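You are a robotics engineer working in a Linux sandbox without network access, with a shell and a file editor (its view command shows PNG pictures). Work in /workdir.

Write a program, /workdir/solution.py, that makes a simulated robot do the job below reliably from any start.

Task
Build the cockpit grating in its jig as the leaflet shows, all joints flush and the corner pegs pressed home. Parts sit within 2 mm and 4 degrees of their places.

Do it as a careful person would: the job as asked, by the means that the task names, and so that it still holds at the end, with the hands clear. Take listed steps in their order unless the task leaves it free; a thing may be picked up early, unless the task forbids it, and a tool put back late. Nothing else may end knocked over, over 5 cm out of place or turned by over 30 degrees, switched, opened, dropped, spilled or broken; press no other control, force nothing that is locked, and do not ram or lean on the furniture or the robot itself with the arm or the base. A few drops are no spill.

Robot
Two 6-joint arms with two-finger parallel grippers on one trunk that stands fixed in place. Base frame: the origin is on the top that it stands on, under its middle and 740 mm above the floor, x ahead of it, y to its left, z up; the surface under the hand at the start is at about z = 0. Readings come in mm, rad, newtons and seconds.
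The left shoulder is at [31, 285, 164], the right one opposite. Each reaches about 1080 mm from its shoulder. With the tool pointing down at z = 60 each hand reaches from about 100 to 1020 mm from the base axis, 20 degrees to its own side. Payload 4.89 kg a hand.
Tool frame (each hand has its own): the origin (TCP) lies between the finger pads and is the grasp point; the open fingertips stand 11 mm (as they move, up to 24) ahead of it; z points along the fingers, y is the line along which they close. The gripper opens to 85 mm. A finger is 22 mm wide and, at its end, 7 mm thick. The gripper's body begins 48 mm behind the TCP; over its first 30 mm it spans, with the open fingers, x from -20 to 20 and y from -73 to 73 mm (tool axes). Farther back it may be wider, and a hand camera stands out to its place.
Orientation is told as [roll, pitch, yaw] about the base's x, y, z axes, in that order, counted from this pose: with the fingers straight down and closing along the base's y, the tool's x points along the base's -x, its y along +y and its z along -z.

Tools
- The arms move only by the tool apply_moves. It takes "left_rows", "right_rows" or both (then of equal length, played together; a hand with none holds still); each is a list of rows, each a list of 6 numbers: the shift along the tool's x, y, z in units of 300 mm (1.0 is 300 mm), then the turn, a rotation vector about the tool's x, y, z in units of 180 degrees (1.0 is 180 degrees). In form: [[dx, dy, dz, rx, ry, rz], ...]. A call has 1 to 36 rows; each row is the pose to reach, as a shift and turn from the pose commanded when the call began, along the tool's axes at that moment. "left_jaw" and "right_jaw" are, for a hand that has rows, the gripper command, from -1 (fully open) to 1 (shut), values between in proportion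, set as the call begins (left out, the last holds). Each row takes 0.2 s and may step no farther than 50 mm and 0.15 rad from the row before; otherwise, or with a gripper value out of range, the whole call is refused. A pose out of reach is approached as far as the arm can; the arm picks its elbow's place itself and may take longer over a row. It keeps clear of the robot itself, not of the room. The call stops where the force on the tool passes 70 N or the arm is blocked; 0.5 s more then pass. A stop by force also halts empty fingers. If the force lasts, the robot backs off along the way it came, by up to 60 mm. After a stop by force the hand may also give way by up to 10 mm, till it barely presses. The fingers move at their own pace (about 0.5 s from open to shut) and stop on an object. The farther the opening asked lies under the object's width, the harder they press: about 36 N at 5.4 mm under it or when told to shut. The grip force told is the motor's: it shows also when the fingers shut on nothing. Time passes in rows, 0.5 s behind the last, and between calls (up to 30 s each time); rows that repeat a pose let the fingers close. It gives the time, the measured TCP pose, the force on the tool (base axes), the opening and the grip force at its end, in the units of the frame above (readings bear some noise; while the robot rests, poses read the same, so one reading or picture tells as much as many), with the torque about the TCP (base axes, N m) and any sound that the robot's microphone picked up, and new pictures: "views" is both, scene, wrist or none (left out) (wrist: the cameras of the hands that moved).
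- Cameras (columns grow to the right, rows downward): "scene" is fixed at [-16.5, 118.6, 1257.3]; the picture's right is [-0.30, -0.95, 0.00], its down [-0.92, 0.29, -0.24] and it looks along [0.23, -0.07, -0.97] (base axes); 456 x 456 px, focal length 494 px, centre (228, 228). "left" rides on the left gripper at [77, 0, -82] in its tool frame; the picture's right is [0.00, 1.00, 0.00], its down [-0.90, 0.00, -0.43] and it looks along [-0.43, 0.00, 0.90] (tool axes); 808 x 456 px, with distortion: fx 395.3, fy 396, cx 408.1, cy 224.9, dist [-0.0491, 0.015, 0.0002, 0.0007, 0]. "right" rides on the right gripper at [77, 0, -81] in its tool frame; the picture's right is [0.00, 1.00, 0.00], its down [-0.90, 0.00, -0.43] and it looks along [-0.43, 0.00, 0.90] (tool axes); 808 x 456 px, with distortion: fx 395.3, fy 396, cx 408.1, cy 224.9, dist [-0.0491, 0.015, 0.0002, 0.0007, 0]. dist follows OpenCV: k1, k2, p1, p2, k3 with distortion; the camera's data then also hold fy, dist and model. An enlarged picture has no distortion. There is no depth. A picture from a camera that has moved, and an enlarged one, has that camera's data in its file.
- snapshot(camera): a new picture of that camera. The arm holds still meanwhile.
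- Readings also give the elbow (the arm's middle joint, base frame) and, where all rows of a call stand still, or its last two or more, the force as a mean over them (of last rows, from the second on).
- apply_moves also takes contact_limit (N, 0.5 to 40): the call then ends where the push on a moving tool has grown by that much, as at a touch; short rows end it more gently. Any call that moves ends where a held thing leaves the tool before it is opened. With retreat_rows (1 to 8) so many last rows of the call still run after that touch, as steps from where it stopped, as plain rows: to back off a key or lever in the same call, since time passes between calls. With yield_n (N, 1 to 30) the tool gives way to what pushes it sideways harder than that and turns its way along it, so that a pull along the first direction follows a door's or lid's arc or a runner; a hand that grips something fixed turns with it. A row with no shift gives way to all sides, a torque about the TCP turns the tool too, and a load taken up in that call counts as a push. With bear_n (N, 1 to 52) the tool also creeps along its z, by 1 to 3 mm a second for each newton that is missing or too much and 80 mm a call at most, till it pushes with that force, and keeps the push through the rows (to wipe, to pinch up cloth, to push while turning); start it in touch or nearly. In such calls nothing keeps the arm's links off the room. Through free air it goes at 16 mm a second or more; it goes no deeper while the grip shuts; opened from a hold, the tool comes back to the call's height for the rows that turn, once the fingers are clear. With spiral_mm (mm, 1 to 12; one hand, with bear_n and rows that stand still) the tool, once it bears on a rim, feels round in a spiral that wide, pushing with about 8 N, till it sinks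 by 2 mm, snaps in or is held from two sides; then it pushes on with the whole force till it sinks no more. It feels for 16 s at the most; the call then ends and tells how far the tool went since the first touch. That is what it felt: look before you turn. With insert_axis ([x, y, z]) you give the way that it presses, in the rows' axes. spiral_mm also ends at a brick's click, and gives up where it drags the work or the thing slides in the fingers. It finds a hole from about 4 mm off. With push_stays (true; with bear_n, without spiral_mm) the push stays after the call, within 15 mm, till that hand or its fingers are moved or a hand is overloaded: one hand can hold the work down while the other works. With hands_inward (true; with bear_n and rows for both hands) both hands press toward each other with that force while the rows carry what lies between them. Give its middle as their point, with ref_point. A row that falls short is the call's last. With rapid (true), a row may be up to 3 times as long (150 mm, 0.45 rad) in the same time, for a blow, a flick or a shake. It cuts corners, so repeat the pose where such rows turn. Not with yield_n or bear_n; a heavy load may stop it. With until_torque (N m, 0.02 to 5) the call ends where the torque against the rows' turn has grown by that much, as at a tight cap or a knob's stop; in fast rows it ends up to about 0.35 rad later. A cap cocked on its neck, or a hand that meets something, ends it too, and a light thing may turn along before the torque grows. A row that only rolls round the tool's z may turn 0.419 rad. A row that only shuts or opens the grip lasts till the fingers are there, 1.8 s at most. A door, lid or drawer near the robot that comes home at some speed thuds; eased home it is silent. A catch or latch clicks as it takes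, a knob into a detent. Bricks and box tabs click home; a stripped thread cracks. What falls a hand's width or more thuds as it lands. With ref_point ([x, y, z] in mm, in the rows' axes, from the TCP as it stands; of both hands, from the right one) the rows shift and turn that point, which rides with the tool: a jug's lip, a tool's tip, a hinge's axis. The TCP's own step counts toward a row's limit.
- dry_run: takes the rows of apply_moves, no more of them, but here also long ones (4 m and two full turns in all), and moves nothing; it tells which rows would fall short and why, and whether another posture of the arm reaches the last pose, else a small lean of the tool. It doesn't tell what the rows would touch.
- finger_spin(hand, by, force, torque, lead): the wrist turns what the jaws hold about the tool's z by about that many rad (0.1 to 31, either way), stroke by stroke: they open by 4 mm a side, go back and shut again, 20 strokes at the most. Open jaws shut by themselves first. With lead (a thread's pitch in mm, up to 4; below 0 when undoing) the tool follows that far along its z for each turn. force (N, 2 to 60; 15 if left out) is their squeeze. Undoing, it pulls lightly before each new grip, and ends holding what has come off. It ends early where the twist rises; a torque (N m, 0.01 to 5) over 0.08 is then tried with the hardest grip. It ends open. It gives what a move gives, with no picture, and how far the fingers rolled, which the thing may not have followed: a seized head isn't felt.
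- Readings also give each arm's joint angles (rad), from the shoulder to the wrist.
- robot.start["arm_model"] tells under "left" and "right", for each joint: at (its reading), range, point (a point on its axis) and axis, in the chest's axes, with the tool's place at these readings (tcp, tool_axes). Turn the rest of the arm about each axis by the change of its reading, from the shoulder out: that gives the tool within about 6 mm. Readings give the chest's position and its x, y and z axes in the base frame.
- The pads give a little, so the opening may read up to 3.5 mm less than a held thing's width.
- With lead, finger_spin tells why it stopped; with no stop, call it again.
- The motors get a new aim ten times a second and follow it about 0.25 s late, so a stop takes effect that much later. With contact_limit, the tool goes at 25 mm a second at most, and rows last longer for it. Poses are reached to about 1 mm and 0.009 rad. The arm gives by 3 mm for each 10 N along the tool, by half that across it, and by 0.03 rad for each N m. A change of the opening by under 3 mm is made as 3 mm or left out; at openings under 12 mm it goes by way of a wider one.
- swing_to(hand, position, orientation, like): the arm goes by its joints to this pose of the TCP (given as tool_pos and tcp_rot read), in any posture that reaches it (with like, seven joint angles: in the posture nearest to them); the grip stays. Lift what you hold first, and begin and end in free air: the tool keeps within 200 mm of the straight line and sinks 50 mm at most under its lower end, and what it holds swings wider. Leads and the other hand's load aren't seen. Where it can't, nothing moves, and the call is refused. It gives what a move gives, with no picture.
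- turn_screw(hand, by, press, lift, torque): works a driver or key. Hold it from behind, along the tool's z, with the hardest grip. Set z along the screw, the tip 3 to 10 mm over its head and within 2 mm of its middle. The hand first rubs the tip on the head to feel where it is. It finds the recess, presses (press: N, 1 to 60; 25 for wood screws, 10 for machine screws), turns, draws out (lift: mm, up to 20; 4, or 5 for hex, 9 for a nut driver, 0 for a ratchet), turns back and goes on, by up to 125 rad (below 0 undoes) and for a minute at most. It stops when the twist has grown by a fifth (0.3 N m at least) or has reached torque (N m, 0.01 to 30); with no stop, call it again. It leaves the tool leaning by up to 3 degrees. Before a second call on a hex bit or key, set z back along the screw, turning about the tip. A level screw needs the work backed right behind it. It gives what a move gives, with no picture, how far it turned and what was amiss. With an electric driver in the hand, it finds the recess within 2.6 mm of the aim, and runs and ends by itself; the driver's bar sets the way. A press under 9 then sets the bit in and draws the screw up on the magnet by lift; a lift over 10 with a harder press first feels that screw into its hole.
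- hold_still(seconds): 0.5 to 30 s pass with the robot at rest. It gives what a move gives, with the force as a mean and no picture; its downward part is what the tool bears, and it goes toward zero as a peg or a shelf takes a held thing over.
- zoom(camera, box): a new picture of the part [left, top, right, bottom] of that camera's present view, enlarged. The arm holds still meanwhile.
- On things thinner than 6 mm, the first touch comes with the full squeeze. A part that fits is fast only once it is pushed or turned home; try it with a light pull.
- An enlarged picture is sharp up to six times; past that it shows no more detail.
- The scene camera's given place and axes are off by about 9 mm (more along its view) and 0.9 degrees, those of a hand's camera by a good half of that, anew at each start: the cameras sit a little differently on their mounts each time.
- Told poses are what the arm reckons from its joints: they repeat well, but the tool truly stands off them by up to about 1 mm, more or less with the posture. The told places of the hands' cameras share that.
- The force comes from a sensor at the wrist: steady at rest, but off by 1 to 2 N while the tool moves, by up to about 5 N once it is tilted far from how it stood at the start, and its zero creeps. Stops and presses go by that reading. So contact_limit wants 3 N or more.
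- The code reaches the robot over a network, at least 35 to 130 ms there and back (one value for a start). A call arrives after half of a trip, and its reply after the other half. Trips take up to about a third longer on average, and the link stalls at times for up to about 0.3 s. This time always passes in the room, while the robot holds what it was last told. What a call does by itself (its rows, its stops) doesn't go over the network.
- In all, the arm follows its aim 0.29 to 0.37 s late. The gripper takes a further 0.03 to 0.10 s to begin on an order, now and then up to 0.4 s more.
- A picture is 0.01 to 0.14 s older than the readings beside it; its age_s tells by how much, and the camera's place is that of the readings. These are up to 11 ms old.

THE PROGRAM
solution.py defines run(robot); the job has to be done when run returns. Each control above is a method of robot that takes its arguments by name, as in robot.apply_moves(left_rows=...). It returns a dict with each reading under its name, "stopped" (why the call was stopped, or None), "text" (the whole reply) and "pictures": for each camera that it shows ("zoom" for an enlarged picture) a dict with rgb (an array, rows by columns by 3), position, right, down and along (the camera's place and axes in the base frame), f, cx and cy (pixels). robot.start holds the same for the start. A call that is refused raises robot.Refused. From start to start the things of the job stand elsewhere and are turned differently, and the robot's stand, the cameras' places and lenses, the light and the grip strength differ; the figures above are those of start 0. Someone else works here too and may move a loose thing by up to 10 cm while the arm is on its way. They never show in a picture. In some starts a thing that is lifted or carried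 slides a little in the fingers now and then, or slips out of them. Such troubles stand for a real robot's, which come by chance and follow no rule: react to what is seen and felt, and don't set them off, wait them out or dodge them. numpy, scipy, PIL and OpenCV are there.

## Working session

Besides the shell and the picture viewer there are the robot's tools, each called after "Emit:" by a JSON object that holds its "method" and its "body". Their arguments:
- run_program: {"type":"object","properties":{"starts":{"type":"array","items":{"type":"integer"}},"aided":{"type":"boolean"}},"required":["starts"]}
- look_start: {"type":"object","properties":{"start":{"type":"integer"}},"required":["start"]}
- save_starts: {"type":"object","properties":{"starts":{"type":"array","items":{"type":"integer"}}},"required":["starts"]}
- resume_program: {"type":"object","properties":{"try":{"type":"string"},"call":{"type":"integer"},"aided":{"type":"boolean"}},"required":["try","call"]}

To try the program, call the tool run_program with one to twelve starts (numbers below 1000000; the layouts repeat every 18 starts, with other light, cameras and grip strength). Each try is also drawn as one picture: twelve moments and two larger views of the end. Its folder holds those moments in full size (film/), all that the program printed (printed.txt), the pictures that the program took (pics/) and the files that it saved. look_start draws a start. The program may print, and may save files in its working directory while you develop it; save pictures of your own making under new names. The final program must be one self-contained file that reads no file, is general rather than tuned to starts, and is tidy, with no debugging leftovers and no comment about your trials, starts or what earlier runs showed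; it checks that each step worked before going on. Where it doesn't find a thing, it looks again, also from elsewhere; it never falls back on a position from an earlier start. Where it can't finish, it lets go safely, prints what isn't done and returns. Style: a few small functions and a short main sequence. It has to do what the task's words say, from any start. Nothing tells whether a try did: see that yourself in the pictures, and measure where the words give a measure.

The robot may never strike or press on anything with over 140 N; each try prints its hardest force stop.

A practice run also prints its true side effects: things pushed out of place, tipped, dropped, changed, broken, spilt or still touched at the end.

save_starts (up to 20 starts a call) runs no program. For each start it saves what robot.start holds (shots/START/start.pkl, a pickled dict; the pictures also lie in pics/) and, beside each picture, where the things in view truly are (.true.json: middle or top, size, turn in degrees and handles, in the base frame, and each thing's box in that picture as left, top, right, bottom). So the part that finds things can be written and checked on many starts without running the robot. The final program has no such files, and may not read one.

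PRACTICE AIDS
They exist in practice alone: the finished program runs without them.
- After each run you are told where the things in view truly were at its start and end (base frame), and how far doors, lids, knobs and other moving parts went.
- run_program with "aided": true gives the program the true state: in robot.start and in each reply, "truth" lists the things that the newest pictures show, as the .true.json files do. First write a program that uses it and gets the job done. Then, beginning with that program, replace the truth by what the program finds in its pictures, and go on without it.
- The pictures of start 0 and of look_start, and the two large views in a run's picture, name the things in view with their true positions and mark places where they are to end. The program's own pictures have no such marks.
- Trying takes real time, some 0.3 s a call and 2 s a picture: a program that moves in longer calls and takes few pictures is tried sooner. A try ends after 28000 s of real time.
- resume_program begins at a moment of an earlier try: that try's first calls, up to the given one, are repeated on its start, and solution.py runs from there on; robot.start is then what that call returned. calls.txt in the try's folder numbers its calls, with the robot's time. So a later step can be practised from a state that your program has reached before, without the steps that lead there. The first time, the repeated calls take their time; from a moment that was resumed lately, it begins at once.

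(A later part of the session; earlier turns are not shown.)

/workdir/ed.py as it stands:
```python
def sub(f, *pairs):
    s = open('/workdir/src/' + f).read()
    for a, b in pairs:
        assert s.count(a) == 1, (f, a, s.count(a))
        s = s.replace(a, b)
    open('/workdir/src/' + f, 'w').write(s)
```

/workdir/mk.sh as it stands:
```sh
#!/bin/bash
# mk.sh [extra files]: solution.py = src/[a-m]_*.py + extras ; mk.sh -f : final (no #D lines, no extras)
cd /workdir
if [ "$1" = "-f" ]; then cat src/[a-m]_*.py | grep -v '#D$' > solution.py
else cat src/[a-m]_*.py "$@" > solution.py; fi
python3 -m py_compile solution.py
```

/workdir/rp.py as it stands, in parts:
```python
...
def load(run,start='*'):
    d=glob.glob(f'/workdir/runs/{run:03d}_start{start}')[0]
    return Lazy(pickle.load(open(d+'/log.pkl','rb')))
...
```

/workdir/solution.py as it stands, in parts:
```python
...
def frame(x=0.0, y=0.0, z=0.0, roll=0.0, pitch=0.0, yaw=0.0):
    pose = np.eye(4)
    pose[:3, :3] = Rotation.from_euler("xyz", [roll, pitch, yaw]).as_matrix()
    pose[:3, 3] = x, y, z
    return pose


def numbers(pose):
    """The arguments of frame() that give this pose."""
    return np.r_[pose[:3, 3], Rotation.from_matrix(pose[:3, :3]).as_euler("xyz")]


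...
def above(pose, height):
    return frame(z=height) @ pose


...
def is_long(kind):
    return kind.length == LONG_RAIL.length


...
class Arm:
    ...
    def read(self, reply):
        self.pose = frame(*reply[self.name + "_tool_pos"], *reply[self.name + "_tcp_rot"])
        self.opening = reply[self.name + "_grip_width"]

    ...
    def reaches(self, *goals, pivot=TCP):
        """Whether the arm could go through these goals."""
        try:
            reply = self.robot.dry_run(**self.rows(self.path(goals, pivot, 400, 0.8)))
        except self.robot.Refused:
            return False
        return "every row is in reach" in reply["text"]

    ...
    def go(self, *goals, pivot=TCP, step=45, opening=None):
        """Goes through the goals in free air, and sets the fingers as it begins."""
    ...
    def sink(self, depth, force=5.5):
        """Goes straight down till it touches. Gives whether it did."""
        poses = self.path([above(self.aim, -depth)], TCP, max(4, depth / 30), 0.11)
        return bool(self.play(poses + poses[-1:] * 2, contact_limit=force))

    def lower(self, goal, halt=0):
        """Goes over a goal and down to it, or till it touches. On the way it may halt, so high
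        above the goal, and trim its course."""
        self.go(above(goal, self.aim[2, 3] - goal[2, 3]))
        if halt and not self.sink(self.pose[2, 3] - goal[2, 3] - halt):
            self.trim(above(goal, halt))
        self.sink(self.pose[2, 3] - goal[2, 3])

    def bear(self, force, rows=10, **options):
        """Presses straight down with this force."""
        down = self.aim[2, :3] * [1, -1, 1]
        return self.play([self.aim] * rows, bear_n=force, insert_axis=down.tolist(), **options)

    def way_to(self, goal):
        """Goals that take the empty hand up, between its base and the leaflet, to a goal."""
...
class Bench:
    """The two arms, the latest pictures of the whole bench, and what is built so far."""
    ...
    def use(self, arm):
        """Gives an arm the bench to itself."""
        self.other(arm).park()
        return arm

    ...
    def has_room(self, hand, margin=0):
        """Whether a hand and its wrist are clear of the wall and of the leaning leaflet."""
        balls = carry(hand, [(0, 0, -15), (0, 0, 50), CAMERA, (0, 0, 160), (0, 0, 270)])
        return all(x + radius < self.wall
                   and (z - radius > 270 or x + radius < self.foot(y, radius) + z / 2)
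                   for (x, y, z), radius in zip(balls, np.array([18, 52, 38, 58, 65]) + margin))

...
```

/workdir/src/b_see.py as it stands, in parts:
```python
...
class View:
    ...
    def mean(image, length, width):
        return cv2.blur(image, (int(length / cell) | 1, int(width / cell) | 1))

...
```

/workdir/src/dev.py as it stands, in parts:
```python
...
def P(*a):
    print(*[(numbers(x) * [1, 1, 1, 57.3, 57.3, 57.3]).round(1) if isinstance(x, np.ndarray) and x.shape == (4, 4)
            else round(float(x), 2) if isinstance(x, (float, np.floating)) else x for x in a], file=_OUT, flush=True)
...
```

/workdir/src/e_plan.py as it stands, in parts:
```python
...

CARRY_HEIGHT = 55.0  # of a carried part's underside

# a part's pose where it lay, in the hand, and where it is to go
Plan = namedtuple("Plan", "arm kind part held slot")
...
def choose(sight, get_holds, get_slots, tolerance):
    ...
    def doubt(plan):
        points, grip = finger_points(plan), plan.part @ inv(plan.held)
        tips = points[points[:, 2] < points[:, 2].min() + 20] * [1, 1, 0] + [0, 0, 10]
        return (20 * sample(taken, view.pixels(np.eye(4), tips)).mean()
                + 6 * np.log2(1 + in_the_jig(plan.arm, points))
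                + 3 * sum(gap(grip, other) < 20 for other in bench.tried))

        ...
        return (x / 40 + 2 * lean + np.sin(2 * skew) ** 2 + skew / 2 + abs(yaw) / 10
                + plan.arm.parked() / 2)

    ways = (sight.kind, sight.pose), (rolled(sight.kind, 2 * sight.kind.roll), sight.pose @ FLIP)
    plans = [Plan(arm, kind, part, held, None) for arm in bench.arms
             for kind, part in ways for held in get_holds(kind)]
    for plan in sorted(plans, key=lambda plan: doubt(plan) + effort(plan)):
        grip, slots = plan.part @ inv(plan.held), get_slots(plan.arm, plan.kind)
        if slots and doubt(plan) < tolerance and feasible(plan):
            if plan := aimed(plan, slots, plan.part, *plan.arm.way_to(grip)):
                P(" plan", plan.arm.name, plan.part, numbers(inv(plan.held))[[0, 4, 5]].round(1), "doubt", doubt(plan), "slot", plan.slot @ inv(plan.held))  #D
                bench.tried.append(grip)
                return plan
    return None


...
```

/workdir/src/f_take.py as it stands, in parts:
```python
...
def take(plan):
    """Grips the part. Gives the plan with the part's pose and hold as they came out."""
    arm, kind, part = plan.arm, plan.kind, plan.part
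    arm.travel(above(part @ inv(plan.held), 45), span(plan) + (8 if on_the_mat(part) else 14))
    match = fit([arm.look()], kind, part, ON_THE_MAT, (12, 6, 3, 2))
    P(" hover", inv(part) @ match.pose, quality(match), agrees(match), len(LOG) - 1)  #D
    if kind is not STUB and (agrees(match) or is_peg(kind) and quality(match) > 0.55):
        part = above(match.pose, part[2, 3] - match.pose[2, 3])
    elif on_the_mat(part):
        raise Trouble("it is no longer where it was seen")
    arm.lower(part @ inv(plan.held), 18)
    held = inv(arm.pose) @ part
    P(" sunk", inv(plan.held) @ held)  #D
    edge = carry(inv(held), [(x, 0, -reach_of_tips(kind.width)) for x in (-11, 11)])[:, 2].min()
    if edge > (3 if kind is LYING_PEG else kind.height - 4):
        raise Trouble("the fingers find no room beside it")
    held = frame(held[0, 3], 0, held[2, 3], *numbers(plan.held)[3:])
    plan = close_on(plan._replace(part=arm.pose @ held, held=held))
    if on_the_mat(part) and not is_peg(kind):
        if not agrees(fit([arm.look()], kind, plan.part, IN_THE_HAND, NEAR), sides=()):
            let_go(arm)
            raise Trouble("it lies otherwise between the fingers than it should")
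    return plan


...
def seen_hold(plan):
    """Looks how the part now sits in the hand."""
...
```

View /workdir/tmp/m365.png

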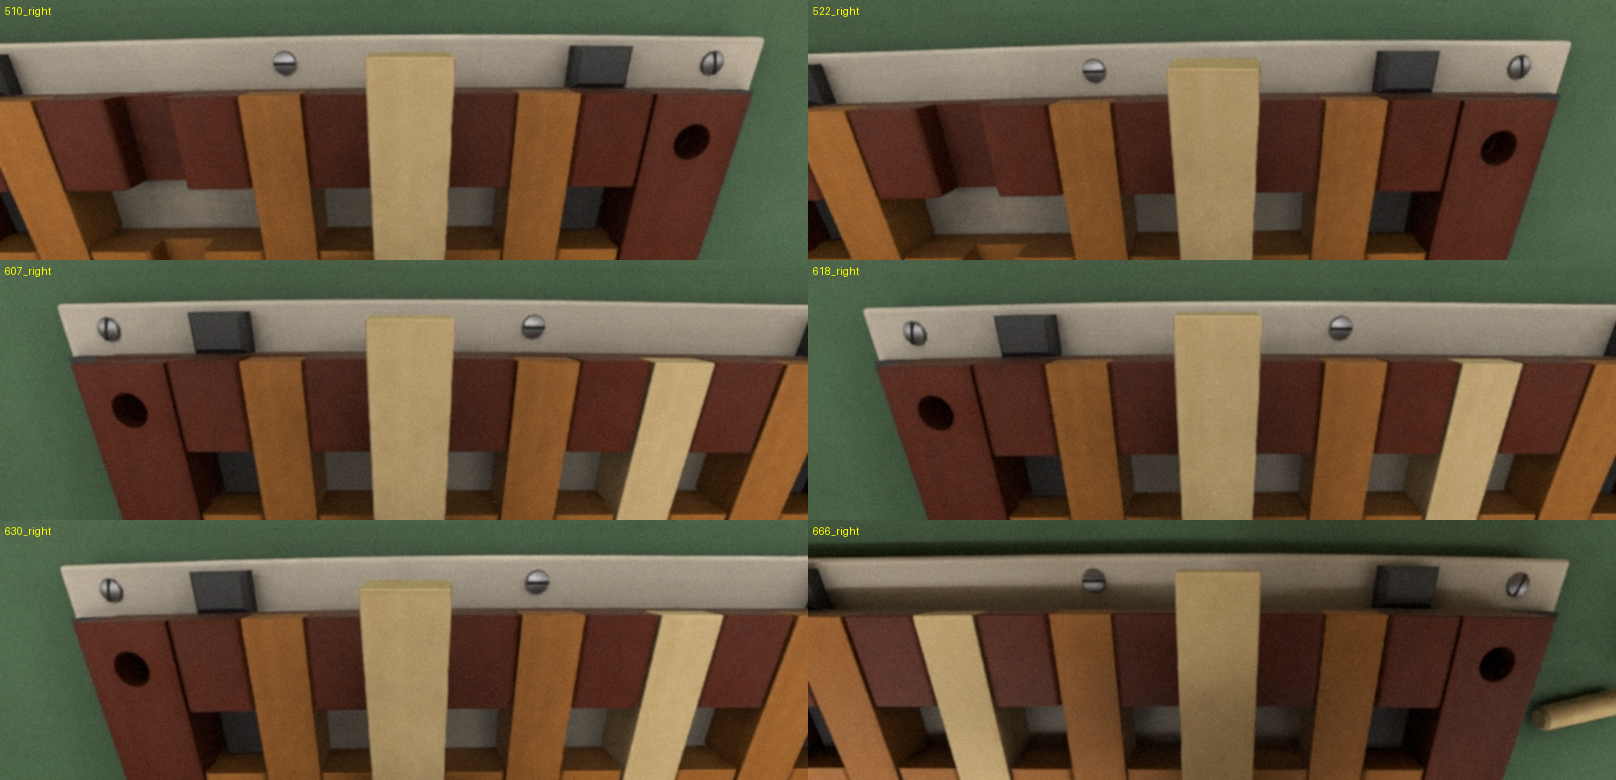

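```bash
cd /workdir && cat > tmp/x1.py <<'EOF'

def run(robot):
    robot.start.setdefault("arm_model", {"left": {"point": [[60., 420., 0]]}, "right": {"point": [[60., -420., 0]]}})
    bench = Bench(robot)
    arm = bench.arms[1]
    def show(tag):
        r = robot.snapshot(camera="right")
        t = r.get("truth", [])
        t = t.get("things", []) if isinstance(t, dict) else t
        print(tag, (numbers(arm.pose) * [1, 1, 1, 57.3, 57.3, 57.3]).round(1).tolist(), r["right_contact_force"], r["right_moment"],
              [(x["centre"], x["yaw"], x["tilt"], x["foot_top_z"]) for x in t if x["name"] == "ash batten" and x["centre"][2] > 20])
    show("start")
    home = arm.pose
    for dx, dy in [(0, 0), (0.8, 0), (-0.8, 0), (1.6, 0), (-1.6, 0), (0, 0.8), (0, -0.8)]:
        arm.go(above(arm.aim, 6))
        arm.go(frame(dx, dy, 6) @ home)
        arm.sink(12)
        show(f"{dx} {dy}")
EOF
cat old/final_a.py tmp/x1.py > solution.py
```

```text
(no output)
```

Emit:
{"method": "resume_program", "body": {"try": "runs/070_start365", "call": 465, "aided": true}}

```text
start 365: the program crashed; ended at 798 s after 1 calls; force stops 0; side effects: gr high is still touched; picture: runs/072_start365/film.png
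truly, at the start (base frame, mm): long frame rail middle [306.0, 325.0, 10.0], turned 178.0 degrees; long frame rail middle [293.0, 383.0, 10.0], turned 0.0 degrees; long batten middle [303.0, 469.0, 10.0], turned 11.0 degrees; long batten middle [443.0, 558.0, 10.0], turned -1.0 degrees; long batten middle [361.0, 632.0, 10.0], turned 14.0 degrees; short frame rail middle [239.0, 184.0, 10.0], turned 83.0 degrees; short frame rail middle [295.0, -32.0, 10.0], turned 5.0 degrees; short batten middle [308.0, -83.0, 10.0], turned -1.0 degrees; ash batten middle [332.0, -151.0, 10.0], turned -6.0 degrees; short batten middle [298.0, -205.0, 10.0], turned 3.0 degrees; ash batten middle [330.0, -247.0, 10.0], turned 0.0 degrees; short batten middle [356.0, -289.0, 10.0], turned 5.0 degrees; corner peg middle [566.0, -205.0, 5.0], turned -87.0 degrees; corner peg middle [565.0, 42.0, 5.0], turned -39.0 degrees; corner peg middle [455.0, -37.0, 5.0], turned -176.0 degrees; corner peg middle [232.0, -365.0, 5.0], turned -160.0 degrees
truly, at the end (base frame, mm): long frame rail middle [310.0, 150.0, 25.0], turned 90.0 degrees; long frame rail middle [480.0, 150.0, 25.0], turned -90.0 degrees; long batten middle [435.0, 150.0, 25.0], turned -90.0 degrees; long batten middle [395.0, 150.0, 25.0], turned -90.0 degrees; long batten middle [355.0, 150.0, 25.0], turned 90.0 degrees; short frame rail middle [395.0, 275.0, 25.0], turned 0.0 degrees; short frame rail middle [395.0, 25.0, 25.0], turned 0.0 degrees; short batten middle [395.0, 230.0, 25.0], turned 0.0 degrees; ash batten middle [332.0, -151.0, 10.0], turned -6.0 degrees; short batten middle [395.0, 150.0, 25.0], turned 0.0 degrees; ash batten middle [395.0, 190.0, 34.0], turned 0.0 degrees; short batten middle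 [395.0, 70.0, 25.0], turned 0.0 degrees; corner peg middle [566.0, -205.0, 5.0], turned -87.0 degrees; corner peg middle [565.0, 42.0, 5.0], turned -39.0 degrees; leaflet middle [701.0, 118.0, 133.0], turned -87.0 degrees
Traceback (most recent call last):
  File "solution.py", line 1244, in run
    show("start")
    ~~~~^^^^^^^^^
  File "solution.py", line 1242, in show
    print(tag, (numbers(arm.pose) * [1, 1, 1, 57.3, 57.3, 57.3]).round(1).tolist(), r["right_contact_force"], r["right_moment"],
                                                                                    ~^^^^^^^^^^^^^^^^^^^^^^^
KeyError: 'right_contact_force'
```

```bash
cd /workdir && python3 - <<'EOF'
s=open('tmp/x1.py').read()
s=s.replace('''        r = robot.snapshot(camera="right")
''','''        h = robot.hold_still(seconds=0.5)
        r = robot.snapshot(camera="right")
''').replace('r["right_contact_force"], r["right_moment"]','h["right_contact_force"], h["right_moment"]')
open('tmp/x1.py','w').write(s)
EOF
cat old/final_a.py tmp/x1.py > solution.py
```

```text
(no output)
```

Emit:
{"method": "resume_program", "body": {"try": "runs/070_start365", "call": 465, "aided": true}}

```text
start 365: the program ran to its end; ended at 838 s after 37 calls; force stops 0; side effects: gr low is still touched; gr high is still touched; picture: runs/073_start365/film.png
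truly, at the start (base frame, mm): long frame rail middle [306.0, 325.0, 10.0], turned 178.0 degrees; long frame rail middle [293.0, 383.0, 10.0], turned 0.0 degrees; long batten middle [303.0, 469.0, 10.0], turned 11.0 degrees; long batten middle [443.0, 558.0, 10.0], turned -1.0 degrees; long batten middle [361.0, 632.0, 10.0], turned 14.0 degrees; short frame rail middle [239.0, 184.0, 10.0], turned 83.0 degrees; short frame rail middle [295.0, -32.0, 10.0], turned 5.0 degrees; short batten middle [308.0, -83.0, 10.0], turned -1.0 degrees; ash batten middle [332.0, -151.0, 10.0], turned -6.0 degrees; short batten middle [298.0, -205.0, 10.0], turned 3.0 degrees; ash batten middle [330.0, -247.0, 10.0], turned 0.0 degrees; short batten middle [356.0, -289.0, 10.0], turned 5.0 degrees; corner peg middle [566.0, -205.0, 5.0], turned -87.0 degrees; corner peg middle [565.0, 42.0, 5.0], turned -39.0 degrees; corner peg middle [455.0, -37.0, 5.0], turned -176.0 degrees; corner peg middle [232.0, -365.0, 5.0], turned -160.0 degrees
truly, at the end (base frame, mm): long frame rail middle [310.0, 150.0, 25.0], turned 90.0 degrees; long frame rail middle [480.0, 150.0, 25.0], turned -90.0 degrees; long batten middle [435.0, 150.0, 25.0], turned -90.0 degrees; long batten middle [395.0, 150.0, 25.0], turned -90.0 degrees; long batten middle [355.0, 150.0, 25.0], turned 90.0 degrees; short frame rail middle [395.0, 275.0, 25.0], turned 0.0 degrees; short frame rail middle [395.0, 25.0, 25.0], turned 0.0 degrees; short batten middle [395.0, 230.0, 25.0], turned 0.0 degrees; ash batten middle [332.0, -151.0, 10.0], turned -6.0 degrees; short batten middle [395.0, 150.0, 25.0], turned 0.0 degrees; ash batten middle [395.0, 189.0, 31.0], turned 0.0 degrees; short batten middle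 [395.0, 70.0, 25.0], turned 0.0 degrees; corner peg middle [566.0, -205.0, 5.0], turned -87.0 degrees; leaflet middle [701.0, 118.0, 133.0], turned -87.0 degrees
start [363.2, 189.5, 62.2, -0.2, -3.5, -0.1] [0.4, -0.3, 0.1] [0.03, 0.09, -0.01] [([395.0, 190.0, 34.0], 0.0, 0, [24.0, 44.0])]
0 0 [363.1, 189.6, 59.8, -0.2, -3.5, -0.1] [-0.1, -0.4, 0.9] [0.06, 0.0, 0.0] [([395.0, 190.0, 31.0], 0.0, 0, [21.0, 41.0])]
0.8 0 [363.8, 189.6, 63.1, -0.2, -3.5, -0.0] [-0.4, -0.3, 1.1] [0.04, 0.06, 0.02] [([396.0, 190.0, 34.0], 0.0, 0, [24.0, 45.0])]
-0.8 0 [362.8, 189.3, 59.8, -0.2, -3.5, -0.0] [0.4, -0.6, 1.3] [0.06, 0.08, 0.01] [([395.0, 189.0, 31.0], 0.0, 0, [21.0, 41.0])]
1.6 0 [365.1, 189.6, 63.7, -0.2, -3.5, -0.0] [0.3, -0.4, 0.8] [0.07, 0.01, 0.0] [([397.0, 190.0, 35.0], 0.0, 0, [25.0, 45.0])]
-1.6 0 [362.2, 189.5, 59.6, -0.2, -3.5, -0.0] [0.3, -0.4, 1.2] [0.07, 0.04, 0.01] [([394.0, 189.0, 31.0], 0.0, 0, [21.0, 41.0])]
0 0.8 [363.2, 190.2, 62.9, -0.2, -3.5, -0.0] [0.3, -0.9, 0.4] [0.03, 0.07, 0.0] [([395.0, 190.0, 34.0], 0.0, 0, [24.0, 44.0])]
0 -0.8 [363.2, 189.4, 59.9, -0.2, -3.5, -0.0] [0.4, 0.4, 1.0] [0.01, 0.08, 0.03] [([395.0, 189.0, 31.0], 0.0, 0, [21.0, 41.0])]
```

```bash
cd /workdir && ./mk.sh -f && python3 - <<'EOF'
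import glob,re,collections
import numpy as np
np.set_printoptions(precision=2,suppress=True,linewidth=150)
ok=collections.defaultdict(list); bad=collections.defaultdict(list); felt=collections.defaultdict(list); hold=collections.defaultdict(list)
for f in sorted(glob.glob('runs/05[0-7]_*/dbg.txt')+glob.glob('runs/071_*/dbg.txt')):
    part=None
    for l in open(f):
        if re.match('(long|short|ash|corner) ',l): part=' '.join(l.split()[:2])
        m=re.match(r' (laid|felt|inhand) \[(.*?)\]',l)
        if m and part!='corner peg':
            v=np.array(m.group(2).split(),float); mouth=6.3 if part.startswith('long') else 8
            if m.group(1)=='inhand': h=v
            elif m.group(1)=='laid': (ok if v[2]<mouth else bad)[part].append(np.r_[v[[0,1,5]],h[[0,4]]])
            elif v[2]<mouth: felt[part].append(v[[0,1,5]])
for p in ok:
    print(p,'ok',len(ok[p]),np.mean(ok[p],0),np.std(ok[p],0),'\n    bad',len(bad[p]),np.mean(bad[p],0),np.std(bad[p],0),'\n    felt',len(felt[p]),np.mean(felt[p],0),np.std(felt[p],0))
    if not p.startswith('long'): print('    felt x',np.sort(np.array(felt[p])[:,0]))
EOF
```

```text
long frame ok 78 [ 0.03  0.04  0.01 -0.21  0.43] [0.3  0.29 0.12 1.32 0.53] 
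    bad 5 [0.1  0.02 0.02 0.74 0.64] [0.28 0.38 0.12 2.17 0.77] 
    felt 5 [ 0.24 -0.3  -0.3 ] [1.06 0.37 0.76]
long batten ok 109 [ 0.07  0.04 -0.01  0.14  0.22] [0.27 0.29 0.12 0.78 0.53] 
    bad 5 [-0.22  0.28  0.06 -0.08 -0.06] [0.29 0.37 0.08 0.61 1.37] 
    felt 5 [ 0.34 -0.22  0.26] [0.67 0.64 0.29]
short frame ok 66 [ 0.18  0.02 -0.01 -0.02  0.07] [0.28 0.27 0.14 0.51 0.33] 
    bad 10 [ 0.12  0.07  0.01  0.39 -0.06] [0.3  0.25 0.18 0.65 0.25] 
    felt 10 [1.24 0.19 0.01] [1.36 1.42 0.7 ]
    felt x [-1.3 -0.4 -0.3  1.2  1.6  1.7  2.1  2.2  2.6  3. ]
short batten ok 92 [ 0.35  0.09  0.    0.17 -0.08] [0.28 0.21 0.12 0.62 0.46] 
    bad 23 [ 0.19  0.13 -0.03  0.16  0.04] [0.28 0.23 0.15 0.61 0.57] 
    felt 23 [0.9  0.08 0.18] [1.   0.93 0.67]
    felt x [-1.9 -0.9 -0.1  0.2  0.2  0.2  0.4  0.5  0.6  0.8  0.9  1.   1.1  1.2  1.4  1.5  1.6  1.7  1.8  1.9  1.9  2.   2.6]
ash batten ok 63 [ 0.13  0.01  0.01 -0.1   0.41] [0.31 0.27 0.12 0.73 0.44] 
    bad 18 [ 0.31  0.17 -0.09 -0.07  0.92] [0.24 0.2  0.14 0.98 1.26] 
    felt 13 [-0.02  0.17 -0.02] [1.11 0.93 0.35]
    felt x [-1.3 -1.2 -1.2 -1.1 -0.9 -0.7  0.1  0.5  0.6  0.6  0.8  1.1  2.5]
```

```bash
cd /workdir && awk '/^corner peg/{n++} n==4' runs/071_start369/dbg.txt | grep -v '^  dry' | cut -c1-260 | head -50; awk '/^corner peg/{n++} n==4' runs/071_start369/dbg.txt | grep '^  dry' | sed 's/row [0-9]*/row N/; s/[0-9.]* mm/X mm/g; s/[0-9.]* rad/X rad/g' | cut -c1-110 | sort | uniq -c | sort -rn | head -8
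```

```text
corner peg [-125.   85.]
 hints corner peg [  89. -299.] [ 729. -620.] [ 722. -561.]
 nothing at [  88.9 -299.2    0.     0.     0.   -50. ] 91
 examine 92 1 [  89.5 -299.4    0.3    1.1    3.   -51.4] 0.88 True
 spare (array([-465]), array([165]))
 plan left [  89.6 -299.7    0.     0.     0.   -51.4] [-4.5  0.  -1. ] doubt 0.0 slot [391.2 172.8  24.8   0.    0.  -60. ]
 hover [ 0.7 -0.3 -1.6  0.   0.   0.9] 0.89 True 102
 held [  92.  -291.5   70.9   -0.1   -0.2 -111.2] [  93.  -292.    42.8    0.     0.  -110.6] ['left hand out of reach, approached as far as the arm can: row 1 (row 1: the arm would meet the other arm; short by 28.0 mm and 0.017 rad)', "left joints allow a tur
 held [  92.  -291.5   70.9   -0.1   -0.2 -111.2] [  93.  -292.    42.8    0.     0.  -110.6] ['left hand out of reach, approached as far as the arm can: row 1 (row 1: the arm would meet the other arm; short by 28.0 mm and 0.017 rad)', "left joints allow a tur
 held [  92.  -291.5   70.9   -0.1   -0.2 -111.3] [  93.  -292.    42.8    0.     0.  -110.6] ['left hand out of reach, approached as far as the arm can: row 1 (row 1: the arm would meet the other arm; short by 28.0 mm and 0.017 rad)', "left joints allow a tur
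 held [  92.  -291.5   70.9   -0.1   -0.2 -111.3] [  93.  -292.    42.8    0.     0.  -110.6] ['left hand out of reach, approached as far as the arm can: row 1 (row 1: the arm would meet the other arm; short by 28.0 mm and 0.017 rad)', "left joints allow a tur
 held [  92.  -291.5   70.9   -0.1   -0.2 -111.3] [  93.  -292.    42.8    0.     0.  -110.6] ['left hand out of reach, approached as far as the arm can: row 1 (row 1: the arm would meet the other arm; short by 28.0 mm and 0.017 rad)', "left joints allow a tur
 held [  92.  -291.5   70.9   -0.1   -0.2 -111.3] [  93.  -292.    42.8    0.     0.  -110.6] ['left hand out of reach, approached as far as the arm can: row 1 (row 1: the arm would meet the other arm; short by 28.0 mm and 0.017 rad)', "left joints allow a tur
 held [  92.  -291.5   70.9   -0.1   -0.2 -111.2] [  93.  -292.    42.8    0.     0.  -110.6] ['left hand out of reach, approached as far as the arm can: row 1 (row 1: the arm would meet the other arm; short by 28.0 mm and 0.017 rad)', "left joints allow a tur
TROUBLE the left arm was held up: out of reach 103 ['time: 1238.0', 'time: 1204.9']
 nothing at [  89.6 -299.7    0.     0.     0.   -51.4] 106
 examine 107 1 [  89.3 -299.1    0.6    0.9    3.7  -51.6] 0.88 True
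 spare (array([-465]), array([165]))
 plan left [  89.5 -299.4    0.     0.     0.   -51.6] [-6.4  0.  -0.8] doubt 0.0 slot [389.4 171.4  24.8   0.    0.  -45. ]
 hover [ 1.3 -0.6 -1.5  0.   0.   1.1] 0.88 True 117
 held [  91.8 -292.    70.4    0.     0.   -96.1] [  90.7 -291.8   42.8    0.     0.   -95.6] ['left hand out of reach, approached as far as the arm can: row 1 (row 1: the arm would meet the other arm; short by 28.0 mm and 0.017 rad)', "left joints allow a tur
 held [  91.8 -291.9   70.4    0.     0.   -96.1] [  90.7 -291.8   42.8    0.     0.   -95.6] ['left hand out of reach, approached as far as the arm can: row 1 (row 1: the arm would meet the other arm; short by 28.0 mm and 0.017 rad)', "left joints allow a tur
 held [  91.8 -292.    70.4    0.     0.   -96.1] [  90.7 -291.8   42.8    0.     0.   -95.6] ['left hand out of reach, approached as far as the arm can: row 1 (row 1: the arm would meet the other arm; short by 28.0 mm and 0.017 rad)', "left joints allow a tur
 held [  91.8 -291.9   70.4    0.     0.   -96.1] [  90.7 -291.8   42.8    0.     0.   -95.6] ['left hand out of reach, approached as far as the arm can: row 1 (row 1: the arm would meet the other arm; short by 28.0 mm and 0.017 rad)', "left joints allow a tur
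 held [  91.8 -291.9   70.4    0.     0.   -96.1] [  90.7 -291.8   42.8    0.     0.   -95.6] ['left hand out of reach, approached as far as the arm can: row 1 (row 1: the arm would meet the other arm; short by 28.0 mm and 0.017 rad)', "left joints allow a tur
 held [  91.8 -292.    70.4    0.     0.   -96.1] [  90.7 -291.8   42.8    0.     0.   -95.6] ['left hand out of reach, approached as far as the arm can: row 1 (row 1: the arm would meet the other arm; short by 28.0 mm and 0.017 rad)', "left joints allow a tur
 held [  91.8 -291.9   70.4    0.     0.   -96.1] [  90.7 -291.8   42.8    0.     0.   -95.6] ['left hand out of reach, approached as far as the arm can: row 1 (row 1: the arm would meet the other arm; short by 28.0 mm and 0.017 rad)', "left joints allow a tur
TROUBLE the left arm was held up: out of reach 118 ['time: 1383.7', 'time: 1349.9']
 nothing at [  89.5 -299.4    0.     0.     0.   -51.6] 121
 examine 122 1 [  89.7 -299.2    1.3    0.7    3.3  -52. ] 0.88 True
 spare (array([-465]), array([165]))
 plan right [  89.8 -299.5    0.     0.     0.   128. ] [ 8.3  0.8 -0.5] doubt 0.0 slot [387.4 169.8  25.4   0.   45.8 150. ]
 hover [1.3 0.3 0.1 0.  0.  1.3] 0.89 True 132
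 sunk [ 0.1  0.3 -0.7  0.   0.2  0.3]
 grip 9.9 [ 0.4 -3.2 -0.3]
 examine 136 1 [394.2 166.    0.   -0.   -0.4 -28. ] 0.87 True
 plan left [394.1 166.    0.    0.    0.  -28. ] [-11.   0.   0.] doubt 0.0 slot [395.7 215.7  99.8  -0.  -45.  -90. ]
 hover [ 1.3  0.3 -1.6  0.   0.  -0.4] 0.87 True 138
 sunk [ 0.4 -0.2  0.   0.  -0.1 -0. ]
 grip 9.9 [0.6 0.3 0. ]
 inhand [ 0.8  0.8 -0.2 -0.   0.2 -0. ] 0.53 False 12 139
 meet [396.1 216.5 114.7   0.  -45.1 -90.2] [395.6 172.7 131.3  45.2  -0.1  -0.3] [0.7 1.8 2. ]
 grip 9.9 [0.9 2.  2.7]
 inhand [-1.   1.1 -0.5  0.  -0.1  0. ] 0.73 True 16 140
 above [-0.556 -0.13  21.732]
 stuck [ 0.044 -0.33   8.632] [-1.3  0.6  3.6]
 home [ 1.544  0.07  -5.268] [-0.4 -2.8 20.1] False
 press 3.87
  bear -0.93 [-6.7  0.3 33.3] True
    226   dry right : row N, 7 (row 6: the arm would meet the robot's body; short by X mm and X rad; no clear posture 
     94   dry left  row N, 9, 10, 11 (row 8: the arm would meet the robot's body; short by X mm and X rad; no clear po
     59   dry left  row N, 9, 11 (row 8: the arm would meet the robot's body; short by X mm and X rad; no clear postur
     44   dry left  row N (row 11: the arm would meet the other arm; short by X mm and X rad; no clear posture reaches
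     30   dry right : row N, 10 (row 9: the arm would meet the robot's body; short by X mm and X rad; no clear posture
     18   dry right : row N, 6 (row 5: the arm would meet the robot's body; short by X mm and X rad; no clear posture 
     17   dry left  row N, 11 (row 8: the arm would meet the robot's body; short by X mm and X rad; no clear posture r
      9   dry right : row N, 5 (row 4: the arm would meet the robot's body; short by X mm and X rad; no clear posture 
```

```bash
cd /workdir && python3 - <<'EOF'
import json,os
d='runs/070_start372/pics/'
all_=sorted([f[:-4] for f in os.listdir(d) if f.endswith('.png')],key=lambda n:int(n.split('_')[0]))
for n in all_[29:56]:
    j=json.load(open(d+n+'.json'))
    print(n,[round(v) for v in j['position']],[round(v,1) for v in j['along']],end=' | ')
EOF
grep -n -A14 '^def lay' src/g_job.py; grep -n -B1 -A5 '^def feasible' src/e_plan.py; grep -n 'way_to(grip)' src/*.py; grep -n '45' src/f_take.py
```

```text
165_left [441, 415, 400] [-0.0, -0.0, -1.0] | 168_left [440, 596, 298] [0.0, -0.5, -0.9] | 172_left [276, 415, 156] [0.4, -0.0, -0.9] | 180_left [276, 417, 111] [0.4, -0.0, -0.9] | 197_left [438, 416, 399] [0.0, -0.0, -1.0] | 201_left [440, 597, 298] [0.0, -0.5, -0.8] | 206_left [571, 414, 156] [-0.4, -0.0, -0.9] | 214_left [572, 416, 111] [-0.4, -0.0, -0.9] | 218_left [385, -109, 155] [-0.0, 0.4, -0.9] | 236_left [372, 352, 400] [-0.0, -0.0, -1.0] | 239_left [371, 534, 298] [0.0, -0.5, -0.9] | 246_left [508, 351, 156] [-0.4, 0.0, -0.9] | 253_left [507, 352, 111] [-0.4, 0.0, -0.9] | 257_left [346, -108, 154] [-0.0, 0.4, -0.9] | 276_left [416, 575, 399] [-0.0, -0.0, -1.0] | 279_left [273, 691, 305] [0.4, -0.3, -0.9] | 283_left [308, 456, 156] [0.3, 0.3, -0.9] | 291_left [308, 458, 111] [0.3, 0.3, -0.9] | 295_left [307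, -109, 154] [-0.0, 0.4, -0.9] | 313_left [194, 42, 400] [0.0, 0.0, -1.0] | 316_left [16, 1, 306] [0.5, 0.1, -0.9] | 321_left [158, 148, 164] [0.1, -0.4, -0.9] | 328_left [158, 148, 119] [0.1, -0.4, -0.9] | 332_left [226, 176, 163] [0.4, -0.0, -0.9] | 355_right [301, -122, 400] [0.0, 0.0, -1.0] | 358_right [297, -306, 298] [0.0, 0.5, -0.9] | 362_right [124, -116, 164] [0.4, -0.0, -0.9] | 5:def lay(plan):
6-    """Lowers a bar into its slot's mouth, feeling for it if need be. Gives whether it is in."""
7-    arm, mouth = plan.arm, 6.3 if is_long(plan.kind) else 8
8-    arm.lower(above(plan.slot, 28) @ frame(x=-12) @ inv(plan.held))
9-    seat = plan.slot @ inv(seen_hold(plan))
10-    arm.lower(above(seat, -2), 15)
11-    P(" laid", inv(seat) @ arm.pose)  #D
12-    for _ in range(2):
13-        if arm.pose[2, 3] - seat[2, 3] > mouth:
14-            arm.bear(8, spiral_mm=4)
15-            P(" felt", inv(seat) @ arm.pose)  #D
16-    return arm.pose[2, 3] - seat[2, 3] < mouth
17-
18-
19-def stick(plan):
97-
98:def feasible(plan):
99-    """Whether the hand has room at the part, and the arm gets there."""
100-    arm, grip = plan.arm, plan.part @ inv(plan.held)
101-    return arm.bench.has_room(grip) and arm.bench.use(arm).reaches(*arm.way_to(grip))
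102-
103-
src/e_plan.py:101:    return arm.bench.has_room(grip) and arm.bench.use(arm).reaches(*arm.way_to(grip))
src/e_plan.py:144:            if plan := aimed(plan, slots, plan.part, *plan.arm.way_to(grip)):
27:    arm.travel(above(part @ inv(plan.held), 45), span(plan) + (8 if on_the_mat(part) else 14))
76:    arm.go(arm.aim @ frame(z=45))
```

```bash
cd /workdir && python3 - <<'EOF'
from ed import sub
sub('e_plan.py',
 ('''def feasible(plan):
    """Whether the hand has room at the part, and the arm gets there."""
    arm, grip = plan.arm, plan.part @ inv(plan.held)
    return arm.bench.has_room(grip) and arm.bench.use(arm).reaches(*arm.way_to(grip))
''','''def approach(arm, grip):
    """Goals that take the empty hand over a grip and straight down to it."""
    return arm.way_to(above(grip, HOVER)) + [above(grip, HALT), grip]


def feasible(arm, grip):
    """Whether the hand has room at a grip, and the arm gets there."""
    return arm.bench.has_room(grip) and arm.bench.use(arm).reaches(*approach(arm, grip))
'''),
 ('''doubt(plan) < tolerance and feasible(plan):''','''doubt(plan) < tolerance and feasible(plan.arm, grip):'''),
 ('''*plan.arm.way_to(grip)):''','''*approach(plan.arm, grip)):'''),
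 ('''CARRY_HEIGHT = 55.0  # of a carried part's underside
''','''CARRY_HEIGHT = 55.0  # of a carried part's underside
HOVER, HALT = 45.0, 18.0  # the heights over a grip at which the hand looks, and trims its course
'''))
sub('f_take.py',
 ('''above(part @ inv(plan.held), 45), span''','''above(part @ inv(plan.held), HOVER), span'''),
 ('''arm.lower(part @ inv(plan.held), 18)''','''arm.lower(part @ inv(plan.held), HALT)'''))
sub('g_job.py',
 ('''def lay(plan):
    """Lowers a bar into its slot's mouth, feeling for it if need be. Gives whether it is in."""
    arm, mouth = plan.arm, 6.3 if is_long(plan.kind) else 8
    arm.lower(above(plan.slot, 28) @ frame(x=-12) @ inv(plan.held))
    seat = plan.slot @ inv(seen_hold(plan))
    arm.lower(above(seat, -2), 15)
    P(" laid", inv(seat) @ arm.pose)  #D
    for _ in range(2):
        if arm.pose[2, 3] - seat[2, 3] > mouth:
            arm.bear(8, spiral_mm=4)
            P(" felt", inv(seat) @ arm.pose)  #D
    return arm.pose[2, 3] - seat[2, 3] < mouth
''','''AROUND = [(1, 0), (-1, 0), (0, 1), (0, -1), (1, 1), (-1, -1), (1, -1), (-1, 1), (0, 0)]


def lay(plan):
    """Lowers a bar into its slot's mouth. Where it lands on the rim, it is set down a little
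    aside, and at last felt in. Gives whether it is in."""
    arm, mouth = plan.arm, 6.3 if is_long(plan.kind) else 8
    arm.lower(above(plan.slot, 28) @ frame(x=-12) @ inv(plan.held))
    seat = plan.slot @ inv(seen_hold(plan))
    arm.lower(above(seat, -2), 15)
    P(" laid", inv(seat) @ arm.pose)  #D
    for along, across in AROUND:
        if arm.pose[2, 3] - seat[2, 3] < mouth:
            return True
        arm.go(above(arm.aim, 5))
        arm.lower(seat @ frame(1.1 * along, 0.8 * across, -2))
        P(" pecked", inv(seat) @ arm.pose)  #D
    if arm.pose[2, 3] - seat[2, 3] >= mouth:
        arm.bear(8, spiral_mm=4)
        P(" felt", inv(seat) @ arm.pose)  #D
    return arm.pose[2, 3] - seat[2, 3] < mouth
'''))
EOF
./mk.sh -f && awk 'length>100{print FILENAME":"FNR": "length": "$0}' solution.py; ./mk.sh src/dev.py
cat > pk.py <<'EOF'
import glob,re,sys,collections
import numpy as np
n=collections.Counter()
for f in sorted(sum((glob.glob(f'runs/{int(r):03d}_*/dbg.txt') for r in sys.argv[1:]),[])):
    part=None; out=[]
    for l in open(f):
        if re.match('(long|short|ash|corner) ',l): part=' '.join(l.split()[:2])
        m=re.match(r' (laid|felt|pecked) \[(.*?)\]',l)
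        if m:
            v=np.array(m.group(2).split(),float)
            if m.group(1)=='laid': seq=[part]; out.append(seq)
            seq.append(('S' if m.group(1)=='felt' else '')+f'{v[2]:.1f}')
        m=re.match(r' press (\S+)',l)
        if m and part!='corner peg' and out and not seq[-1].startswith('p'): seq.append('p'+m.group(1))
    for s in out: n[len([x for x in s[1:] if x[0]!='p'])]+=1
    print(f[9:17],'; '.join(' '.join(s) for s in out if len(s)>3))
print(sorted(n.items()))
EOF
```

```text
(no output)
```

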